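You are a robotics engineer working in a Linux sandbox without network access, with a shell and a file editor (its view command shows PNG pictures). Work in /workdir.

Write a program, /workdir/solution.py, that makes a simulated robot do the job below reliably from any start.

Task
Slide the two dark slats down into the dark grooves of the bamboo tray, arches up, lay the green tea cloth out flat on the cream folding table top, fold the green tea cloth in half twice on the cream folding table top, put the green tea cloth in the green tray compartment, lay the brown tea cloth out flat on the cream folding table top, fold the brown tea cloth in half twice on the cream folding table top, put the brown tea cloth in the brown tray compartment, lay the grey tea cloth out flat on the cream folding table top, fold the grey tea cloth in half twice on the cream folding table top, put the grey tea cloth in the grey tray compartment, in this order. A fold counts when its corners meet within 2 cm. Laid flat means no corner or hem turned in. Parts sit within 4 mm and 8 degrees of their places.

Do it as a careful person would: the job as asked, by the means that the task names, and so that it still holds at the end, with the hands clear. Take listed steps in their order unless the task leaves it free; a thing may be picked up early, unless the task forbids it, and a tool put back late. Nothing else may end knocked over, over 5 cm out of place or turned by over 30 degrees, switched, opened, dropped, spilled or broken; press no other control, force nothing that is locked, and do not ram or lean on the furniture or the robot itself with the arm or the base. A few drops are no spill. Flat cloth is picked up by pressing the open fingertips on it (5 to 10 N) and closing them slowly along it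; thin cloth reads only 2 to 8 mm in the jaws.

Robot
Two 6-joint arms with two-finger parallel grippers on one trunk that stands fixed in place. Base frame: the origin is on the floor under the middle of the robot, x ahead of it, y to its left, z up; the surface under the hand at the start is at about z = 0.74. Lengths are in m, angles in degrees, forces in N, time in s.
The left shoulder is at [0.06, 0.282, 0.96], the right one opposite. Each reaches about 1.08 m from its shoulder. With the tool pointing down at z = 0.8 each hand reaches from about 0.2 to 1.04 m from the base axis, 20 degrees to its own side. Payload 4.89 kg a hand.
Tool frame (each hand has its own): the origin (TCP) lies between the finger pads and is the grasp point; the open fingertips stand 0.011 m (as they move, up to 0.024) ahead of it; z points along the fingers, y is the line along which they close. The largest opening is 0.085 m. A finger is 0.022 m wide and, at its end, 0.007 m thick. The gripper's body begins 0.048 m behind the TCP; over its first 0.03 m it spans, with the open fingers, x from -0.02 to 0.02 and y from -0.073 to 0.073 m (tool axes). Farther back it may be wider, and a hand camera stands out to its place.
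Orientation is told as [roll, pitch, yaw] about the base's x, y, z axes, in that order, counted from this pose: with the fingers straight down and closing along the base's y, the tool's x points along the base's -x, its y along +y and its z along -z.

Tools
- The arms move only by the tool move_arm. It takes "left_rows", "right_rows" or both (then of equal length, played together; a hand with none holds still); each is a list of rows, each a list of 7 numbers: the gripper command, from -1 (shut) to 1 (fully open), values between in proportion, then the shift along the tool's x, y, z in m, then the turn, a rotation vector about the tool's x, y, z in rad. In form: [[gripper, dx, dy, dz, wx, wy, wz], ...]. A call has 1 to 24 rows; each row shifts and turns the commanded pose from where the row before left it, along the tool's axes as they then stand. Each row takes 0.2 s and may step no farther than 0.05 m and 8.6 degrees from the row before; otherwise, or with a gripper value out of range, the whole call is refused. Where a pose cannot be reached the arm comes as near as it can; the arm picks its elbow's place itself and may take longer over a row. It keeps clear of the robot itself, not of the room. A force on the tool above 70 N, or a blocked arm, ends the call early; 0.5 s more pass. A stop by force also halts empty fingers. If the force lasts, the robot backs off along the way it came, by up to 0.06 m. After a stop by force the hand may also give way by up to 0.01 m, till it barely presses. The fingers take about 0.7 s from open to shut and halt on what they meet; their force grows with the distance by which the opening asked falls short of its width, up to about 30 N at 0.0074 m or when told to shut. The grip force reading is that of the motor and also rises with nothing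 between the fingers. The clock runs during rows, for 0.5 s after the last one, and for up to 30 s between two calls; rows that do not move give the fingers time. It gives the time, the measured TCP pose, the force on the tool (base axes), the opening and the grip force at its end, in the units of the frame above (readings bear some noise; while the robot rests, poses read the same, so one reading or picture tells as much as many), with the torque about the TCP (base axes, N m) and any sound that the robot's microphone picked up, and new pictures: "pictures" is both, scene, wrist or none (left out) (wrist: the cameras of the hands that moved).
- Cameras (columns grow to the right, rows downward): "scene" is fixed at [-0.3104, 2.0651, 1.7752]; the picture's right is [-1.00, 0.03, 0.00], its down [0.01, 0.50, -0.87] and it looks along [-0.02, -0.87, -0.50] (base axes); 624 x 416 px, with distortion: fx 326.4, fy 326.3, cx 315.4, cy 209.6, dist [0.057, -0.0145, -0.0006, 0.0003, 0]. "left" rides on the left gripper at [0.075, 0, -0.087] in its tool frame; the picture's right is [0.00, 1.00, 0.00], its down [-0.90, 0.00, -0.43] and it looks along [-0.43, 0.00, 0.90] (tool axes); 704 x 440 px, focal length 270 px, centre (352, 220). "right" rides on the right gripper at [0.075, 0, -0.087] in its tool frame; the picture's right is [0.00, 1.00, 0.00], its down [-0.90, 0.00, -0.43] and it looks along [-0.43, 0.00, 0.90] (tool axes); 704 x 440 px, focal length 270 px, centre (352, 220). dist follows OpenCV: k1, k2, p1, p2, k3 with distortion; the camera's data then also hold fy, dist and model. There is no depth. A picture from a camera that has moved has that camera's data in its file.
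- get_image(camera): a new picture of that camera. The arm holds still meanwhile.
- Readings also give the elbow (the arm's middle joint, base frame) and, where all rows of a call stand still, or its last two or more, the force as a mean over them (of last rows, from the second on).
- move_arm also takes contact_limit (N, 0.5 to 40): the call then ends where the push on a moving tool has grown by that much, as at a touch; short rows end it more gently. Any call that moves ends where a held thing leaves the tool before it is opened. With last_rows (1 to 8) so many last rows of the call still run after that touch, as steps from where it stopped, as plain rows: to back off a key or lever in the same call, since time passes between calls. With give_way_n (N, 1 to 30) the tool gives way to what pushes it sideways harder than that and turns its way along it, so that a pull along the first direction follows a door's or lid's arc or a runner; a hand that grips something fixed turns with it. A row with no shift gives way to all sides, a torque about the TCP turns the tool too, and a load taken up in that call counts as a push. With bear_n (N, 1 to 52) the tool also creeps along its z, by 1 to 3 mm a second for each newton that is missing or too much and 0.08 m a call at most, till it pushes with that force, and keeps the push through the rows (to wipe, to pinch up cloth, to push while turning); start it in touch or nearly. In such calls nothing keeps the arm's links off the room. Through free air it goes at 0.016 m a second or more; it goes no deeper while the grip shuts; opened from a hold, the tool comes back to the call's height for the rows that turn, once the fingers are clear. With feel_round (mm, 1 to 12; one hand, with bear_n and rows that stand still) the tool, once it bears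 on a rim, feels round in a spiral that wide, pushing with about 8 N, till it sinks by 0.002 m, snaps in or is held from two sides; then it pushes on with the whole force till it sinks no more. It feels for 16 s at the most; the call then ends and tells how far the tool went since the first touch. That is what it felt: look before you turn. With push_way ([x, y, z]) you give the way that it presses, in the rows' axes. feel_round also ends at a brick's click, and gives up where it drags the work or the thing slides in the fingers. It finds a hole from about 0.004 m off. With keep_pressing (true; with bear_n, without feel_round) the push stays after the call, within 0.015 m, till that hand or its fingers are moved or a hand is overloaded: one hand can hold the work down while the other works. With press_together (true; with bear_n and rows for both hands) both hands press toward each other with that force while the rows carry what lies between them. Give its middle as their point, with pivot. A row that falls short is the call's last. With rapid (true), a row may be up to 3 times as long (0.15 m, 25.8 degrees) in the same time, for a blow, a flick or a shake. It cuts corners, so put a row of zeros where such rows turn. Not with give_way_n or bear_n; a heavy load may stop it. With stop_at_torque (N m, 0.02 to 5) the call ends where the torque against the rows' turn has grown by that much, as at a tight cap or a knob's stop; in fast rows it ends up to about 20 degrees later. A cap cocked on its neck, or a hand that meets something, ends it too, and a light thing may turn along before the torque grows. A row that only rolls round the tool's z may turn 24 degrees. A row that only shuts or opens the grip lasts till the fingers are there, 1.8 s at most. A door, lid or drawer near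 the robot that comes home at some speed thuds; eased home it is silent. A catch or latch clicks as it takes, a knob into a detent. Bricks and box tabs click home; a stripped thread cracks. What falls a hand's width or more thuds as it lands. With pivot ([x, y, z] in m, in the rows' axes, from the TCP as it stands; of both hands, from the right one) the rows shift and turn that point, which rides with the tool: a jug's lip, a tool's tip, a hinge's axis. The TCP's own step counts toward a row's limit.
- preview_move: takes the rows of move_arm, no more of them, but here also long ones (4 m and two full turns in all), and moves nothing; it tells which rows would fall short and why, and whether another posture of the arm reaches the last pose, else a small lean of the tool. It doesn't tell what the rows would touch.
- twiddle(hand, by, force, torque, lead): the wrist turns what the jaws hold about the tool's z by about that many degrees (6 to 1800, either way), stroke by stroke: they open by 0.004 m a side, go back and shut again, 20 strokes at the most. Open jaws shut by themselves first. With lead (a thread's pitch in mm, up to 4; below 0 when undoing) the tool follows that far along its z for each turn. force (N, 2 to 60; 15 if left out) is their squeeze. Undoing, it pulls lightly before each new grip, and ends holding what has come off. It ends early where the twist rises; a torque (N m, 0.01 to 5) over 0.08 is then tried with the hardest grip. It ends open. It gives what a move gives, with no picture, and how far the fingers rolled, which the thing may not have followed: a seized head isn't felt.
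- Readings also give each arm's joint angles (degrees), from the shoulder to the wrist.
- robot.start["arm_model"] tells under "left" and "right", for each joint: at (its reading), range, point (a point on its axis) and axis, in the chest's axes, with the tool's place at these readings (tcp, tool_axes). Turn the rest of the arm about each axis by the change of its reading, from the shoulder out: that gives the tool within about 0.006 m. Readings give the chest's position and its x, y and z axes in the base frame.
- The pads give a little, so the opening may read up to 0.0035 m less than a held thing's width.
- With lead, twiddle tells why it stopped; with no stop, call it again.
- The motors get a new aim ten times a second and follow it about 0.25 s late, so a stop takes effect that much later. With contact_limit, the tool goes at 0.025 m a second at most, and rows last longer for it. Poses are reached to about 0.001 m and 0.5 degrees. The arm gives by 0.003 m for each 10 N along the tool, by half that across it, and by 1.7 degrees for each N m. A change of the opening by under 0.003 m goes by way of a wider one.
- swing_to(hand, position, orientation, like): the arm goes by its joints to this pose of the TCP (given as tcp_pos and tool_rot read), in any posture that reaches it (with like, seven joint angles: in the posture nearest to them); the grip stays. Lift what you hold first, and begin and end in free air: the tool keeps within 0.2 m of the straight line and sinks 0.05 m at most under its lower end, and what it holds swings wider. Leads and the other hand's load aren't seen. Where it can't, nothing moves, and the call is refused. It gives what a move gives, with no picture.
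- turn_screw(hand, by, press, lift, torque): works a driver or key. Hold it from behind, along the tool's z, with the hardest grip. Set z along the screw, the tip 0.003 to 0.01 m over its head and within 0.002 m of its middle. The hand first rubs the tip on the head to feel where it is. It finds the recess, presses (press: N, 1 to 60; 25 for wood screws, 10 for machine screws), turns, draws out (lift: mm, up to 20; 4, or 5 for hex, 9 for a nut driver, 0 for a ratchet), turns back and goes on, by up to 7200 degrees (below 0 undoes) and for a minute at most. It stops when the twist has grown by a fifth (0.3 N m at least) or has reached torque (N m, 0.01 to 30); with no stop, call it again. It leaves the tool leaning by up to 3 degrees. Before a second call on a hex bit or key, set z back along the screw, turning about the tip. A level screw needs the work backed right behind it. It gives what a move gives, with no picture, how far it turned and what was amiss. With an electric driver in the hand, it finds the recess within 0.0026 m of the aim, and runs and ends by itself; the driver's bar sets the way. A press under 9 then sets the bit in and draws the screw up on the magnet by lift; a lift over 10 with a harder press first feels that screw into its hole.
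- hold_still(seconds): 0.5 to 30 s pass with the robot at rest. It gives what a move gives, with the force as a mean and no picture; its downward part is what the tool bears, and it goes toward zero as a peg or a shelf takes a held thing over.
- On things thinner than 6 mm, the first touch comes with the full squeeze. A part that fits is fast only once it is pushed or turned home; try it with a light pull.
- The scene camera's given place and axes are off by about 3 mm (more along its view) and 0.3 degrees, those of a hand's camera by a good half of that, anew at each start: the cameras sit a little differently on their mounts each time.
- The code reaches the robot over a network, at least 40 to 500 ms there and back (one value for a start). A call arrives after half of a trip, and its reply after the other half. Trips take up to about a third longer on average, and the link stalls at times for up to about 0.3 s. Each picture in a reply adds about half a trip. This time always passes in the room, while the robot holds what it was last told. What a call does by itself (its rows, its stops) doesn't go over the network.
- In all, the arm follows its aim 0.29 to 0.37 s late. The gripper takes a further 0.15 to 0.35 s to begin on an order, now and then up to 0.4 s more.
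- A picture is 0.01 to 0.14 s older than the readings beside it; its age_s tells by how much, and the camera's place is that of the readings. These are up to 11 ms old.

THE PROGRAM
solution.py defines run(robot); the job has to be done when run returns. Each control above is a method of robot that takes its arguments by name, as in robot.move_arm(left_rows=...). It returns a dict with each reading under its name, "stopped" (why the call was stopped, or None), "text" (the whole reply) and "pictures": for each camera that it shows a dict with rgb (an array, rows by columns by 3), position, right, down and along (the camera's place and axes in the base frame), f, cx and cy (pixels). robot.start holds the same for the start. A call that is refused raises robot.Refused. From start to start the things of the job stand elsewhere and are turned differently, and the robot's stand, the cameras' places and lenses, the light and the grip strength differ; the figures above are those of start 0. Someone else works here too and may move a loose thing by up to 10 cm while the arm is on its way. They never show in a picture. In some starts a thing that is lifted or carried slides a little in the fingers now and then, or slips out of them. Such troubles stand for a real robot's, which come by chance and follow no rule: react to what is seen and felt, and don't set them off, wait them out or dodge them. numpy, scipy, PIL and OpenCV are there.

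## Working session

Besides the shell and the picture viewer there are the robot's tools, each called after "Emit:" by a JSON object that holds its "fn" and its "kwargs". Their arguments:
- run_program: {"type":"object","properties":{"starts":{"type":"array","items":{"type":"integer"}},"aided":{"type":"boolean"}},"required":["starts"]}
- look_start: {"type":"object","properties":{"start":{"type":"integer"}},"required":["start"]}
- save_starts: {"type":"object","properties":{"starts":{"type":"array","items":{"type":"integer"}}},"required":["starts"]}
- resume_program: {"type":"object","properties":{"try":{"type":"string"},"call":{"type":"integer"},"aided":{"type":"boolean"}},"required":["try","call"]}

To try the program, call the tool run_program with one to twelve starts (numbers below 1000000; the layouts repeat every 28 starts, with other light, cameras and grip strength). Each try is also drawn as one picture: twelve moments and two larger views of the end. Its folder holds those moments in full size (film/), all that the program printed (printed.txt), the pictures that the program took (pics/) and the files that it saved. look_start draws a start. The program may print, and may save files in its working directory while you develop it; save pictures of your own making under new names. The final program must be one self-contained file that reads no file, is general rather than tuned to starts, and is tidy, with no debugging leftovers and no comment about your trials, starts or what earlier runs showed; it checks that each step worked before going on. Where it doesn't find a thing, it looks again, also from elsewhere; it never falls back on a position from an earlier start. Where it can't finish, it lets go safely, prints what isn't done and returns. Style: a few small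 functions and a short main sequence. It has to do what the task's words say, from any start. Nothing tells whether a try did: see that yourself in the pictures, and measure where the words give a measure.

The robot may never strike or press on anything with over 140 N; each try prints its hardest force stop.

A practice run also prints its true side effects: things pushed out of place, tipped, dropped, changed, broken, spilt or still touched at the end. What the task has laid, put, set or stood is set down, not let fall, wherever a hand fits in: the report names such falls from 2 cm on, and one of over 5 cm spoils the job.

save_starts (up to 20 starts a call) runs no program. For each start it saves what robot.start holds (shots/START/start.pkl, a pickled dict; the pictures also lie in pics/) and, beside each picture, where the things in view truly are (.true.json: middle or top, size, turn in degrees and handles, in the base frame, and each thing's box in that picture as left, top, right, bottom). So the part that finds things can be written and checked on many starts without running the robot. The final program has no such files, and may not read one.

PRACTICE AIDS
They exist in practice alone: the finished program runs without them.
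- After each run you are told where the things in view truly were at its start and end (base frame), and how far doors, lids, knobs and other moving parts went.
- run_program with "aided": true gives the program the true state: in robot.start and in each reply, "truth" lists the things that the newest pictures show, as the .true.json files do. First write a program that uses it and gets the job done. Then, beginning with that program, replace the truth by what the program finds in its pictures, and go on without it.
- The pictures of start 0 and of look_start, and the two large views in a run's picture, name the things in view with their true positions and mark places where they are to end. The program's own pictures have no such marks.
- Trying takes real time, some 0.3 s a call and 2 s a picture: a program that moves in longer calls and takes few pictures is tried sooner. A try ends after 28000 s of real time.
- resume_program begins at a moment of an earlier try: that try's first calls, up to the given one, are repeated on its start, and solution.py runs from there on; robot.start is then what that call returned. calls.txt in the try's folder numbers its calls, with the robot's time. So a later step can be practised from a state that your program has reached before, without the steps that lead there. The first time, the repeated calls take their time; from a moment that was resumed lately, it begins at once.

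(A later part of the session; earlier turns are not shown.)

Emit:
{"fn": "run_program", "kwargs": {"starts": [0,1,2,3,4,5,6,7,8,9,10,11], "aided": true}}

```text
start 0: the program ran to its end; ended at 154 s after 66 calls; force stops 0; side effects: tc green is still touched; picture: runs/006_start0/film.png
truly, at the start (base frame, m): bamboo tray middle [0.651, -0.229, 0.756], turned -135.0 degrees; dark slat middle [0.419, 0.003, 0.765], turned -135.0 degrees; dark slat middle [0.447, -0.025, 0.765], turned -135.0 degrees; green tea cloth middle [0.67, 0.042, 0.758]; cream folding table top top [0.992, 0.152, 0.74], turned -135.0 degrees; green tray compartment top [0.534, -0.112, 0.747], turned -135.0 degrees; brown tea cloth middle [0.787, -0.087, 0.758]; brown tray compartment top [0.651, -0.229, 0.747], turned -135.0 degrees; grey tea cloth middle [0.904, -0.209, 0.761]; grey tray compartment top [0.767, -0.346, 0.747], turned -135.0 degrees; narrow basket middle [0.785, -0.081, 0.757], turned -137.0 degrees
truly, at the end (base frame, m): bamboo tray middle [0.651, -0.229, 0.756], turned -135.0 degrees; dark slat middle [0.419, 0.003, 0.765], turned -135.0 degrees; dark slat middle [0.447, -0.025, 0.765], turned -135.0 degrees; green tea cloth middle [0.842, 0.188, 0.75]; cream folding table top top [0.992, 0.152, 0.74], turned -135.0 degrees; green tray compartment top [0.534, -0.112, 0.747], turned -135.0 degrees; brown tea cloth middle [0.789, -0.092, 0.758]; brown tray compartment top [0.651, -0.229, 0.747], turned -135.0 degrees; grey tea cloth middle [0.907, -0.214, 0.761]; grey tray compartment top [0.767, -0.346, 0.747], turned -135.0 degrees; narrow basket middle [0.787, -0.085, 0.757], turned -137.0 degrees; folded teal t-shirt middle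 [1.247, 0.574, 0.769], turned -134.0 degrees

start 1: the program ran to its end; ended at 124 s after 60 calls; force stops 2, the hardest at 99 N; side effects: tc brown is still touched; picture: runs/006_start1/film.png
truly, at the start (base frame, m): bamboo tray middle [0.577, -0.172, 0.756], turned -134.0 degrees; dark slat middle [0.336, 0.093, 0.761], turned -137.0 degrees; dark slat middle [0.376, 0.045, 0.765], turned -135.0 degrees; green tea cloth middle [0.625, 0.111, 0.758]; cream folding table top top [0.922, 0.223, 0.74], turned -135.0 degrees; green tray compartment top [0.458, -0.057, 0.747], turned -134.0 degrees; brown tea cloth middle [0.766, 0.008, 0.758]; brown tray compartment top [0.577, -0.172, 0.747], turned -134.0 degrees; grey tea cloth middle [0.905, -0.088, 0.761]; grey tray compartment top [0.695, -0.287, 0.747], turned -134.0 degrees; narrow basket middle [0.763, 0.013, 0.757], turned -126.0 degrees
truly, at the end (base frame, m): bamboo tray middle [0.577, -0.172, 0.756], turned -134.0 degrees; dark slat middle [0.336, 0.093, 0.761], turned -137.0 degrees; dark slat middle [0.376, 0.045, 0.765], turned -135.0 degrees; green tea cloth middle [0.625, 0.111, 0.758]; cream folding table top top [0.922, 0.223, 0.74], turned -135.0 degrees; green tray compartment top [0.458, -0.057, 0.747], turned -134.0 degrees; brown tea cloth middle [0.792, 0.274, 0.751]; brown tray compartment top [0.577, -0.172, 0.747], turned -134.0 degrees; grey tea cloth middle [0.905, -0.088, 0.761]; grey tray compartment top [0.695, -0.287, 0.747], turned -134.0 degrees; narrow basket middle [0.763, 0.013, 0.757], turned -126.0 degrees

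start 2: the program crashed; ended at 80 s after 33 calls; force stops 0; side effects: tc grey on the floor; picture: runs/006_start2/film.png
truly, at the start (base frame, m): bamboo tray middle [0.608, -0.208, 0.756], turned -135.0 degrees; dark slat middle [0.383, 0.038, 0.765], turned -135.0 degrees; dark slat middle [0.412, 0.01, 0.765], turned -135.0 degrees; green tea cloth middle [0.646, 0.032, 0.758]; cream folding table top top [0.957, 0.188, 0.74], turned -135.0 degrees; green tray compartment top [0.491, -0.092, 0.747], turned -135.0 degrees; brown tea cloth middle [0.784, -0.073, 0.758]; brown tray compartment top [0.608, -0.208, 0.747], turned -135.0 degrees; grey tea cloth middle [0.922, -0.172, 0.761]; grey tray compartment top [0.725, -0.325, 0.747], turned -135.0 degrees; narrow basket middle [0.781, -0.068, 0.757], turned -127.0 degrees
truly, at the end (base frame, m): bamboo tray middle [0.608, -0.208, 0.756], turned -135.0 degrees; dark slat middle [0.383, 0.038, 0.765], turned -135.0 degrees; dark slat middle [0.412, 0.01, 0.765], turned -135.0 degrees; green tea cloth middle [0.646, 0.032, 0.758]; cream folding table top top [0.957, 0.188, 0.74], turned -135.0 degrees; green tray compartment top [0.491, -0.092, 0.747], turned -135.0 degrees; brown tea cloth middle [0.784, -0.073, 0.758]; brown tray compartment top [0.608, -0.208, 0.747], turned -135.0 degrees; grey tea cloth middle [0.775, 0.534, 0.013]; grey tray compartment top [0.725, -0.325, 0.747], turned -135.0 degrees; narrow basket middle [0.781, -0.068, 0.757], turned -127.0 degrees
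Traceback (most recent call last):
  File "solution.py", line 472, in run
    o = c.outline; i = np.argmax(np.linalg.norm(o - a, axis=1))
                                                ~~^~~
TypeError: unsupported operand type(s) for -: 'NoneType' and 'float'

start 3: the program ran to its end; ended at 93 s after 45 calls; force stops 0; side effects: tc green is still touched; picture: runs/006_start3/film.png
truly, at the start (base frame, m): bamboo tray middle [0.628, -0.225, 0.756], turned 45.0 degrees; dark slat middle [0.448, -0.021, 0.761], turned -135.0 degrees; dark slat middle [0.412, 0.01, 0.765], turned -135.0 degrees; green tea cloth middle [0.734, 0.107, 0.758]; cream folding table top top [0.957, 0.188, 0.74], turned -135.0 degrees; green tray compartment top [0.745, -0.341, 0.747], turned 45.0 degrees; brown tea cloth middle [0.847, -0.025, 0.758]; brown tray compartment top [0.628, -0.225, 0.747], turned 45.0 degrees; grey tea cloth middle [0.961, -0.15, 0.761]; grey tray compartment top [0.51, -0.109, 0.747], turned 45.0 degrees
truly, at the end (base frame, m): bamboo tray middle [0.628, -0.225, 0.756], turned 45.0 degrees; dark slat middle [0.448, -0.021, 0.761], turned -135.0 degrees; dark slat middle [0.412, 0.01, 0.765], turned -135.0 degrees; green tea cloth middle [0.876, 0.212, 0.748]; cream folding table top top [0.957, 0.188, 0.74], turned -135.0 degrees; brown tea cloth middle [0.846, -0.026, 0.758]; brown tray compartment top [0.628, -0.225, 0.747], turned 45.0 degrees; grey tea cloth middle [0.961, -0.151, 0.761]; grey tray compartment top [0.51, -0.109, 0.747], turned 45.0 degrees; narrow basket middle [0.844, -0.021, 0.757], turned -138.0 degrees

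start 4: the program ran to its end; ended at 135 s after 66 calls; force stops 1, the hardest at 90 N; side effects: tc brown is still touched; picture: runs/006_start4/film.png
truly, at the start (base frame, m): bamboo tray middle [0.655, -0.245, 0.756], turned -136.0 degrees; dark slat middle [0.419, 0.003, 0.765], turned -135.0 degrees; dark slat middle [0.447, -0.025, 0.765], turned -135.0 degrees; green tea cloth middle [0.692, 0.057, 0.758]; cream folding table top top [0.992, 0.152, 0.74], turned -135.0 degrees; green tray compartment top [0.54, -0.127, 0.747], turned -136.0 degrees; brown tea cloth middle [0.803, -0.077, 0.758]; brown tray compartment top [0.655, -0.245, 0.747], turned -136.0 degrees; grey tea cloth middle [0.914, -0.205, 0.761]; grey tray compartment top [0.769, -0.364, 0.747], turned -136.0 degrees; narrow basket middle [0.801, -0.071, 0.757], turned -140.0 degrees
truly, at the end (base frame, m): bamboo tray middle [0.655, -0.245, 0.756], turned -136.0 degrees; dark slat middle [0.419, 0.003, 0.765], turned -135.0 degrees; dark slat middle [0.447, -0.025, 0.765], turned -135.0 degrees; green tea cloth middle [0.692, 0.057, 0.758]; cream folding table top top [0.992, 0.152, 0.74], turned -135.0 degrees; green tray compartment top [0.54, -0.127, 0.747], turned -136.0 degrees; brown tea cloth middle [0.867, 0.204, 0.751]; brown tray compartment top [0.655, -0.245, 0.747], turned -136.0 degrees; grey tea cloth middle [0.914, -0.205, 0.761]; narrow basket middle [0.801, -0.071, 0.757], turned -140.0 degrees; folded teal t-shirt middle [1.247, 0.574, 0.769], turned -134.0 degrees; folded teal t-shirt middle [1.254, 0.574, 0.749], turned -136.0 degrees

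start 5: the program ran to its end; ended at 93 s after 43 calls; force stops 0; side effects: none; picture: runs/006_start5/film.png
truly, at the start (base frame, m): bamboo tray middle [0.683, -0.207, 0.756], turned -135.0 degrees; dark slat middle [0.442, 0.061, 0.761], turned -137.0 degrees; dark slat middle [0.482, 0.01, 0.765], turned -135.0 degrees; green tea cloth middle [0.715, 0.19, 0.758]; cream folding table top top [1.028, 0.188, 0.74], turned -135.0 degrees; green tray compartment top [0.566, -0.091, 0.747], turned -135.0 degrees; brown tea cloth middle [0.825, 0.055, 0.758]; brown tray compartment top [0.683, -0.207, 0.747], turned -135.0 degrees; grey tea cloth middle [0.936, -0.073, 0.761]; grey tray compartment top [0.8, -0.323, 0.747], turned -135.0 degrees; narrow basket middle [0.824, 0.061, 0.757], turned -140.0 degrees
truly, at the end (base frame, m): bamboo tray middle [0.683, -0.207, 0.756], turned -135.0 degrees; dark slat middle [0.442, 0.061, 0.761], turned -137.0 degrees; dark slat middle [0.482, 0.01, 0.765], turned -135.0 degrees; green tea cloth middle [0.715, 0.19, 0.758]; cream folding table top top [1.028, 0.188, 0.74], turned -135.0 degrees; green tray compartment top [0.566, -0.091, 0.747], turned -135.0 degrees; brown tea cloth middle [0.825, 0.055, 0.758]; brown tray compartment top [0.683, -0.207, 0.747], turned -135.0 degrees; grey tea cloth middle [0.811, 0.358, 0.755]; grey tray compartment top [0.8, -0.323, 0.747], turned -135.0 degrees; narrow basket middle [0.824, 0.061, 0.757], turned -140.0 degrees

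start 6: the program ran to its end; ended at 102 s after 45 calls; force stops 0; side effects: none; picture: runs/006_start6/film.png
truly, at the start (base frame, m): bamboo tray middle [0.647, -0.238, 0.756], turned -136.0 degrees; dark slat middle [0.39, 0.009, 0.761], turned -136.0 degrees; dark slat middle [0.447, -0.025, 0.765], turned -135.0 degrees; green tea cloth middle [0.593, 0.088, 0.758]; cream folding table top top [0.992, 0.152, 0.74], turned -135.0 degrees; green tray compartment top [0.532, -0.12, 0.747], turned -136.0 degrees; brown tea cloth middle [0.723, -0.027, 0.758]; brown tray compartment top [0.647, -0.238, 0.747], turned -136.0 degrees; grey tea cloth middle [0.853, -0.136, 0.761]; grey tray compartment top [0.762, -0.356, 0.747], turned -136.0 degrees; narrow basket middle [0.721, -0.022, 0.757], turned -131.0 degrees
truly, at the end (base frame, m): bamboo tray middle [0.647, -0.238, 0.756], turned -136.0 degrees; dark slat middle [0.39, 0.009, 0.761], turned -136.0 degrees; dark slat middle [0.447, -0.025, 0.765], turned -135.0 degrees; green tea cloth middle [0.804, 0.252, 0.76]; cream folding table top top [0.992, 0.152, 0.74], turned -135.0 degrees; green tray compartment top [0.532, -0.12, 0.747], turned -136.0 degrees; brown tea cloth middle [0.723, -0.027, 0.758]; brown tray compartment top [0.647, -0.238, 0.747], turned -136.0 degrees; grey tea cloth middle [0.853, -0.136, 0.761]; grey tray compartment top [0.762, -0.356, 0.747], turned -136.0 degrees; narrow basket middle [0.721, -0.022, 0.757], turned -131.0 degrees

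start 7: the program ran to its end; ended at 114 s after 52 calls; force stops 0; side effects: none; picture: runs/006_start7/film.png
truly, at the start (base frame, m): bamboo tray middle [0.634, -0.222, 0.756], turned -134.0 degrees; dark slat middle [0.419, 0.003, 0.765], turned -135.0 degrees; dark slat middle [0.455, -0.018, 0.765], turned -135.0 degrees; green tea cloth middle [0.781, 0.092, 0.758]; cream folding table top top [0.992, 0.152, 0.74], turned -135.0 degrees; green tray compartment top [0.516, -0.106, 0.747], turned -134.0 degrees; brown tea cloth middle [0.864, -0.061, 0.758]; brown tray compartment top [0.634, -0.222, 0.747], turned -134.0 degrees; grey tea cloth middle [0.95, -0.207, 0.761]; grey tray compartment top [0.752, -0.338, 0.747], turned -134.0 degrees
truly, at the end (base frame, m): bamboo tray middle [0.634, -0.222, 0.756], turned -134.0 degrees; dark slat middle [0.419, 0.003, 0.765], turned -135.0 degrees; dark slat middle [0.455, -0.018, 0.765], turned -135.0 degrees; green tea cloth middle [0.781, 0.092, 0.758]; cream folding table top top [0.992, 0.152, 0.74], turned -135.0 degrees; green tray compartment top [0.516, -0.106, 0.747], turned -134.0 degrees; brown tea cloth middle [0.875, 0.371, 0.746]; brown tray compartment top [0.634, -0.222, 0.747], turned -134.0 degrees; grey tea cloth middle [0.95, -0.207, 0.761]; grey tray compartment top [0.752, -0.338, 0.747], turned -134.0 degrees; narrow basket middle [0.864, -0.055, 0.757], turned -151.0 degrees

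start 8: the program ran to its end; ended at 75 s after 33 calls; force stops 0; side effects: none; picture: runs/006_start8/film.png
truly, at the start (base frame, m): bamboo tray middle [0.649, -0.233, 0.756], turned -135.0 degrees; dark slat middle [0.419, 0.003, 0.765], turned -135.0 degrees; dark slat middle [0.447, -0.025, 0.765], turned -135.0 degrees; green tea cloth middle [0.709, 0.145, 0.758]; cream folding table top top [0.992, 0.152, 0.74], turned -135.0 degrees; green tray compartment top [0.532, -0.117, 0.747], turned -135.0 degrees; brown tea cloth middle [0.803, -0.002, 0.758]; brown tray compartment top [0.649, -0.233, 0.747], turned -135.0 degrees; grey tea cloth middle [0.898, -0.142, 0.761]; grey tray compartment top [0.766, -0.349, 0.747], turned -135.0 degrees; narrow basket middle [0.802, 0.004, 0.757], turned -147.0 degrees
truly, at the end (base frame, m): bamboo tray middle [0.649, -0.233, 0.756], turned -135.0 degrees; dark slat middle [0.419, 0.003, 0.765], turned -135.0 degrees; dark slat middle [0.447, -0.025, 0.765], turned -135.0 degrees; green tea cloth middle [0.709, 0.144, 0.758]; cream folding table top top [0.992, 0.152, 0.74], turned -135.0 degrees; green tray compartment top [0.532, -0.117, 0.747], turned -135.0 degrees; brown tea cloth middle [0.803, -0.002, 0.758]; brown tray compartment top [0.649, -0.233, 0.747], turned -135.0 degrees; grey tea cloth middle [0.865, 0.366, 0.747]; grey tray compartment top [0.766, -0.349, 0.747], turned -135.0 degrees; narrow basket middle [0.802, 0.004, 0.757], turned -147.0 degrees

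start 9: the program ran to its end; ended at 136 s after 55 calls; force stops 0; side effects: none; picture: runs/006_start9/film.png
truly, at the start (base frame, m): bamboo tray middle [0.658, -0.169, 0.756], turned -135.0 degrees; dark slat middle [0.397, 0.09, 0.761], turned -134.0 degrees; dark slat middle [0.461, 0.024, 0.761], turned -137.0 degrees; green tea cloth middle [0.705, 0.09, 0.758]; cream folding table top top [0.992, 0.223, 0.74], turned -135.0 degrees; green tray compartment top [0.542, -0.053, 0.747], turned -135.0 degrees; brown tea cloth middle [0.819, -0.043, 0.758]; brown tray compartment top [0.658, -0.169, 0.747], turned -135.0 degrees; grey tea cloth middle [0.932, -0.168, 0.761]; grey tray compartment top [0.775, -0.286, 0.747], turned -135.0 degrees; narrow basket middle [0.817, -0.037, 0.757], turned -139.0 degrees
truly, at the end (base frame, m): bamboo tray middle [0.658, -0.169, 0.756], turned -135.0 degrees; dark slat middle [0.397, 0.09, 0.761], turned -134.0 degrees; dark slat middle [0.461, 0.024, 0.761], turned -137.0 degrees; green tea cloth middle [0.765, 0.245, 0.748]; cream folding table top top [0.992, 0.223, 0.74], turned -135.0 degrees; green tray compartment top [0.542, -0.053, 0.747], turned -135.0 degrees; brown tea cloth middle [0.819, -0.043, 0.758]; brown tray compartment top [0.658, -0.169, 0.747], turned -135.0 degrees; grey tea cloth middle [0.932, -0.168, 0.761]; grey tray compartment top [0.775, -0.286, 0.747], turned -135.0 degrees; narrow basket middle [0.817, -0.037, 0.757], turned -139.0 degrees

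start 10: the program ran to its end; ended at 78 s after 34 calls; force stops 0; side effects: none; picture: runs/006_start10/film.png
truly, at the start (base frame, m): bamboo tray middle [0.633, -0.227, 0.756], turned -136.0 degrees; dark slat middle [0.419, 0.003, 0.765], turned -135.0 degrees; dark slat middle [0.447, -0.025, 0.765], turned -135.0 degrees; green tea cloth middle [0.675, 0.103, 0.758]; cream folding table top top [0.992, 0.152, 0.74], turned -135.0 degrees; green tray compartment top [0.518, -0.109, 0.747], turned -136.0 degrees; brown tea cloth middle [0.821, 0.008, 0.758]; brown tray compartment top [0.633, -0.227, 0.747], turned -136.0 degrees; grey tea cloth middle [0.965, -0.08, 0.761]; grey tray compartment top [0.748, -0.345, 0.747], turned -136.0 degrees; narrow basket middle [0.818, 0.013, 0.757], turned -123.0 degrees
truly, at the end (base frame, m): bamboo tray middle [0.633, -0.227, 0.756], turned -136.0 degrees; dark slat middle [0.419, 0.003, 0.765], turned -135.0 degrees; dark slat middle [0.447, -0.025, 0.765], turned -135.0 degrees; green tea cloth middle [0.675, 0.103, 0.758]; cream folding table top top [0.992, 0.152, 0.74], turned -135.0 degrees; green tray compartment top [0.518, -0.109, 0.747], turned -136.0 degrees; brown tea cloth middle [0.771, 0.363, 0.75]; brown tray compartment top [0.633, -0.227, 0.747], turned -136.0 degrees; grey tea cloth middle [0.965, -0.08, 0.761]; grey tray compartment top [0.748, -0.345, 0.747], turned -136.0 degrees; narrow basket middle [0.818, 0.013, 0.757], turned -123.0 degrees

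start 11: the program crashed; ended at 89 s after 39 calls; force stops 0; side effects: tc grey on the floor; picture: runs/006_start11/film.png
truly, at the start (base frame, m): bamboo tray middle [0.591, -0.171, 0.756], turned -135.0 degrees; dark slat middle [0.348, 0.074, 0.765], turned -135.0 degrees; dark slat middle [0.376, 0.045, 0.765], turned -135.0 degrees; green tea cloth middle [0.623, 0.243, 0.758]; cream folding table top top [0.922, 0.223, 0.74], turned -135.0 degrees; green tray compartment top [0.475, -0.055, 0.747], turned -135.0 degrees; brown tea cloth middle [0.72, 0.098, 0.758]; brown tray compartment top [0.591, -0.171, 0.747], turned -135.0 degrees; grey tea cloth middle [0.818, -0.04, 0.761]; grey tray compartment top [0.708, -0.288, 0.747], turned -135.0 degrees; narrow basket middle [0.719, 0.104, 0.757], turned -146.0 degrees
truly, at the end (base frame, m): bamboo tray middle [0.591, -0.171, 0.756], turned -135.0 degrees; dark slat middle [0.348, 0.074, 0.765], turned -135.0 degrees; dark slat middle [0.376, 0.045, 0.765], turned -135.0 degrees; green tea cloth middle [0.623, 0.243, 0.758]; cream folding table top top [0.922, 0.223, 0.74], turned -135.0 degrees; green tray compartment top [0.475, -0.055, 0.747], turned -135.0 degrees; brown tea cloth middle [0.72, 0.098, 0.758]; brown tray compartment top [0.591, -0.171, 0.747], turned -135.0 degrees; grey tea cloth middle [0.802, 0.623, 0.016]; narrow basket middle [0.719, 0.104, 0.757], turned -146.0 degrees
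Traceback (most recent call last):
  File "solution.py", line 472, in run
    o = c.outline; i = np.argmax(np.linalg.norm(o - a, axis=1))
                                                ~~^~~
TypeError: unsupported operand type(s) for -: 'NoneType' and 'float'
```

```bash
cd /workdir; for s in 0 1 2 3 4 5 6 7 8 9 10 11; do d=runs/006_start$s; echo "== $s $(head -1 $d/log.txt)"; grep -v '^  #' $d/log.txt | tail -n +2 | sed 's/np.float[0-9]*//g' | tr '\n' ';' | cut -c1-420; echo; done
```

```text
== 0 green 0.03 Mon Dec 21 18:35:41 2026
k001_out area 0.324 [(0.15), (0.13), (0.12), (0.11), (0.1)];k002_held area 0.326 [(0.81), (0.32)];span 0.279;k003_held area 0.461 [(0.99), (0.21), (0.09)];span 0.38;k004_held area 0.135 [(0.1)];span 0.248;k005_held area 0.453 [(1.0), (0.99), (0.59), (0.09)];span 0.259;

== 1 brown 0.03 Mon Dec 21 18:36:47 2026
k001_out area 0.295 [(0.4), (0.1), (0.07), (0.05)];k002_held area 0.193 [(0.23), (0.17), (0.14)];span 0.141;k003_held area 0.672 [(0.06), (0.05)];k004_held area 0.274 [(0.19), (0.05), (0.02)];span 0.201;k005_held area 0.277 [(0.21), (0.14), (0.04)];span 0.213;

== 2 grey 0.03 Mon Dec 21 18:35:39 2026
k001_out area 0.265 [(1.0), (0.74), (0.17)];k002_held area 0.284 [(0.95), (0.71), (0.16)];span 0.382;k003_held area 0.008 [];

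== 3 green 0.04 Mon Dec 21 18:36:47 2026
k001_out area 0.355 [(0.88), (0.4), (0.2), (0.17), (0.13), (0.07)];k002_held area 0.355 [(1.0), (0.35), (0.29)];k003_held area 0.374 [(0.99), (0.5), (0.31)];k004_held area 0.383 [(1.0), (0.39), (0.3)];k005_held area 0.399 [(1.0), (1.0), (0.38), (0.31)];

== 4 brown 0.04 Mon Dec 21 18:35:41 2026
k001_out area 0.337 [(0.77), (0.12)];k002_held area 0.201 [(0.33), (0.31), (0.12), (0.11), (0.11), (0.07)];span 0.14;k003_held area 0.198 [(0.07), (0.04), (0.04)];span 0.193;k004_held area 0.271 [(0.28), (0.1), (0.08), (0.07)];span 0.213;k005_held area 0.276 [(0.68), (0.17), (0.13)];span 0.234;

== 5 grey 0.04 Mon Dec 21 18:37:59 2026
k001_out area 0.288 [(0.95), (0.82), (0.1)];k002_relaid area 0.292 [(0.94), (0.81), (0.35), (0.16)];k003_held area 0.22 [(0.93), (0.38), (0.11)];span 0.154;k004_flat area 0.287 [(0.44), (0.34), (0.26), (0.19), (0.1)];

== 6 green 0.03 Mon Dec 21 18:36:49 2026
k001_out area 0.289 [(0.7), (0.42), (0.14), (0.13), (0.05)];k002_held area 0.306 [(0.99), (0.36), (0.14), (0.13), (0.1)];span 0.38;k003_held area 0.241 [(1.0), (1.0), (0.1), (0.05)];span 0.123;k004_flat area 0.226 [(0.63), (0.3), (0.2), (0.11), (0.05)];

== 7 brown 0.03 Mon Dec 21 18:38:00 2026
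k001_out area 0.32 [(0.72), (0.17), (0.16), (0.04), (0.04)];k002_held area 0.335 [(0.31), (0.24), (0.22), (0.2), (0.18)];span 0.195;k003_held area 0.497 [(0.76), (0.28), (0.08)];k004_held area 0.503 [(0.41), (0.4), (0.4), (0.22)];span 0.202;k005_flat area 0.614 [(0.77), (0.51), (0.08)];

== 8 grey 0.03 Mon Dec 21 18:38:01 2026
k001_out area 0.242 [(0.98), (0.97), (0.71), (0.63), (0.4)];k002_held area 0.213 [(0.54), (0.51), (0.31), (0.24), (0.11)];span 0.177;k003_flat area 0.564 [(0.89), (0.13)];

== 9 green 0.04 Mon Dec 21 18:37:54 2026
k001_out area 0.302 [(0.21), (0.14), (0.13), (0.07)];k002_relaid area 0.372 [(1.0), (1.0), (0.42), (0.28)];k003_held area 0.302 [(0.09)];span 0.211;k004_held area 0.558 [(1.0), (0.22), (0.12)];span 0.214;k005_flat area 0.358 [(1.0), (0.86), (0.57), (0.44)];

== 10 brown 0.04 Mon Dec 21 18:36:45 2026
k001_out area 0.34 [(0.71), (0.68), (0.09)];k002_held area 0.387 [(0.63), (0.3), (0.07)];span 0.243;k003_flat area 0.299 [(0.09)];

== 11 grey 0.04 Mon Dec 21 18:35:39 2026
k001_out area 0.322 [(0.99), (0.54), (0.51), (0.37), (0.21), (0.11), (0.11)];k002_held area 0.331 [(1.0), (0.81), (0.55), (0.29), (0.08), (0.08)];k003_held area 0.329 [(1.0), (0.83), (0.6), (0.28), (0.07)];span 0.38;k004_held area 0.016 [];
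```

```bash
cd /workdir; cat > ks.py <<'E'
#!/usr/bin/env python3
# ks.py out run size starts... : one row per start of the debug maps
import sys,glob,os
from PIL import Image, ImageDraw
out,run,w=sys.argv[1],sys.argv[2],int(sys.argv[3]); pat=os.environ.get('PAT','k*')
rows=[(s,sorted(sum((glob.glob(f'runs/{run}_start{s}/{p}.jpg') for p in pat.split(',')),[]))) for s in sys.argv[4:]]
cols=int(os.environ.get('COLS',0))
if cols:
    fs=[(s,f) for s,r in rows for f in r]; rows=[fs[i:i+cols] for i in range(0,len(fs),cols)]
else: rows=[[(s,f) for f in r] for s,r in rows]
W=Image.new('RGB',(max(map(len,rows))*w,len(rows)*w)); c=int(os.environ.get('CROP',50))
for i,r in enumerate(rows):
    for j,(s,f) in enumerate(r):
        im=Image.open(f); im=im.crop((c,c,im.width-c,im.height-c)).resize((w,w),Image.LANCZOS); ImageDraw.Draw(im).text((3,2),s+' '+os.path.basename(f)[:-4],fill=(255,255,0),stroke_width=1,stroke_fill=(0,0,0)); W.paste(im,(j*w,i*w))
W.save(out)
E
chmod +x ks.py; ./ks.py v/a.png 006 300 0 1 3 4 6 9; ./ks.py v/b.png 006 300 2 5 7 8 10 11; cut -c1-190 runs/006_start0/log.txt | sed -n 1,42p
```

```text
green 0.03 Mon Dec 21 18:35:41 2026
  #1 t2 n4 1.9/3s L 0.692 0.556 h0.299 y-45 l0 w85.2
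  #2 t5 n9 2.8/4s R 0.670 0.043 h0.108 y-138 l0 w50.4
  #3 t6 n4 1.7/5s R 0.671 0.042 h0.012 y-138 l0 w50.4
  #4 t9 n1 2.6/17s R 0.671 0.043 h0.013 y-138 l0 w4.6 F[0.  1.9 3. ]
  #5 t12 n11 3.4/24s R 0.699 0.236 h0.229 y-128 l10 w4.1
  #6 t15 n10 2.9/22s R 0.847 0.089 h0.020 y-128 l6 w4.1
  #7 t17 n1 1.7/9s R 0.847 0.089 h0.020 y-128 l6 w60.7
  #8 t18 n2 1.4/2s R 0.846 0.089 h0.111 y-128 l8 w60.7
  #9 t20 n5 2.1/4s R 0.600 -0.033 h0.201 y-128 l0 w60.7
  #10 t23 n6 2.2/3s L 0.816 0.202 h0.298 y-45 l10 w85.2
k001_out area 0.324 [np.float32(0.15), np.float32(0.13), np.float32(0.12), np.float32(0.11), np.float32(0.1)]
  #12 t27 n6 3.9/4s L 0.696 0.556 h0.301 y-45 l0 e[3 1 1] w85.2
  #13 t29 n5 2.3/4s R 0.911 0.085 h0.079 y-128 l21 w29.6
  #14 t30 n3 1.4/5s R 0.914 0.085 h0.008 y-128 l20 w29.6
  #15 t33 n9 2.7/16s R 0.916 0.087 h0.007 y-128 l20 e[ 3  3 -1] w5.2 F[0.5 1.3 5.6]
  #16 t35 n1 1.8/10s R 0.916 0.086 h0.022 y-128 l20 e[ 0 -1 -5] w3.0
  #17 t39 n15 3.9/21s R 0.687 0.250 h0.371 y-128 l21 w3.0
  #18 t43 n15 3.9/24s R 0.910 0.012 h0.019 y-128 l10 w3.0
  #19 t46 n6 3.0/15s L 0.816 0.206 h0.297 y-45 l10 w85.2
k002_held area 0.326 [np.float32(0.81), np.float32(0.32)]
  #21 t49 n4 3.3/15s L 0.725 0.167 h0.079 y-111 l0 w30.2
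  #22 t51 n3 2.4/11s L 0.725 0.167 h0.005 y-111 l0 w30.2
  #23 t54 n9 2.7/17s L 0.726 0.167 h0.002 y-111 l0 w2.1 F[0.4 1.  6.6]
  #24 t55 n1 1.1/8s L 0.725 0.167 h0.019 y-110 l0 e[-1  0 -3] w2.1
  #25 t61 n23 5.6/39s L 0.845 0.284 h0.300 y45 l0 w2.1 R 0.710 0.148 h0.299 y-128 l25 w3.0
  #26 t64 n19 3.0/25s L 0.876 0.315 h0.300 y45 l2 e[-36 -35   0] w2.1 F[-1.5 -1.8  0.5] R 0.678 0.118 h0.300 y-128 l25 e[36 36  0] w3.0 F[ 1.3  2.  -0.2] STOP row 11 (left hand): the force o
span 0.279
  #27 t66 n5 1.9/15s L 0.687 0.381 h0.235 y75 l0 w2.1 R 0.617 0.117 h0.235 y-105 l20 w3.0
  #28 t69 n12 3.3/24s L 0.891 0.327 h0.021 y75 l0 w2.1 F[-0.9 -2.4  0.3] R 0.820 0.061 h0.021 y-105 l20 w3.0 F[0.7 1.9 0.1]
  #29 t71 n1 2.3/15s L 0.890 0.327 h0.021 y75 l0 w49.7
  #30 t72 n2 1.3/8s L 0.890 0.325 h0.109 y75 l0 w49.7
  #31 t75 n8 2.5/16s L 0.817 0.204 h0.296 y-45 l10 w84.6
k003_held area 0.461 [np.float32(0.99), np.float32(0.21), np.float32(0.09)]
  #33 t78 n4 3.2/18s L 0.709 0.217 h0.082 y-111 l0 w30.6
  #34 t80 n3 1.6/10s L 0.710 0.216 h0.003 y-111 l0 w30.6
  #35 t83 n9 2.8/16s L 0.711 0.217 h0.002 y-111 l0 w1.4 F[ 0.6 -0.9  5.7]
  #36 t84 n1 1.1/9s L 0.709 0.217 h0.019 y-111 l0 e[-2  0 -3] w1.2
  #37 t88 n23 3.8/33s L 0.779 0.252 h0.227 y-31 l0 e[-66 -30 -73] w0.1 R 0.763 0.105 h0.226 y-116 l22 e[ 53 -43 -74] w3.0 STOP row 15 (left hand): the held thing left the tool; the commanded
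  #38 t93 n24 5.7/31s L 0.867 0.317 h0.276 y20 l3 w0.1 R 0.682 0.089 h0.275 y-124 l24 w3.0
  #39 t96 n12 3.3/16s L 0.911 0.350 h0.300 y45 l4 w0.1 R 0.642 0.081 h0.301 y-128 l25 w3.0
span 0.38
```

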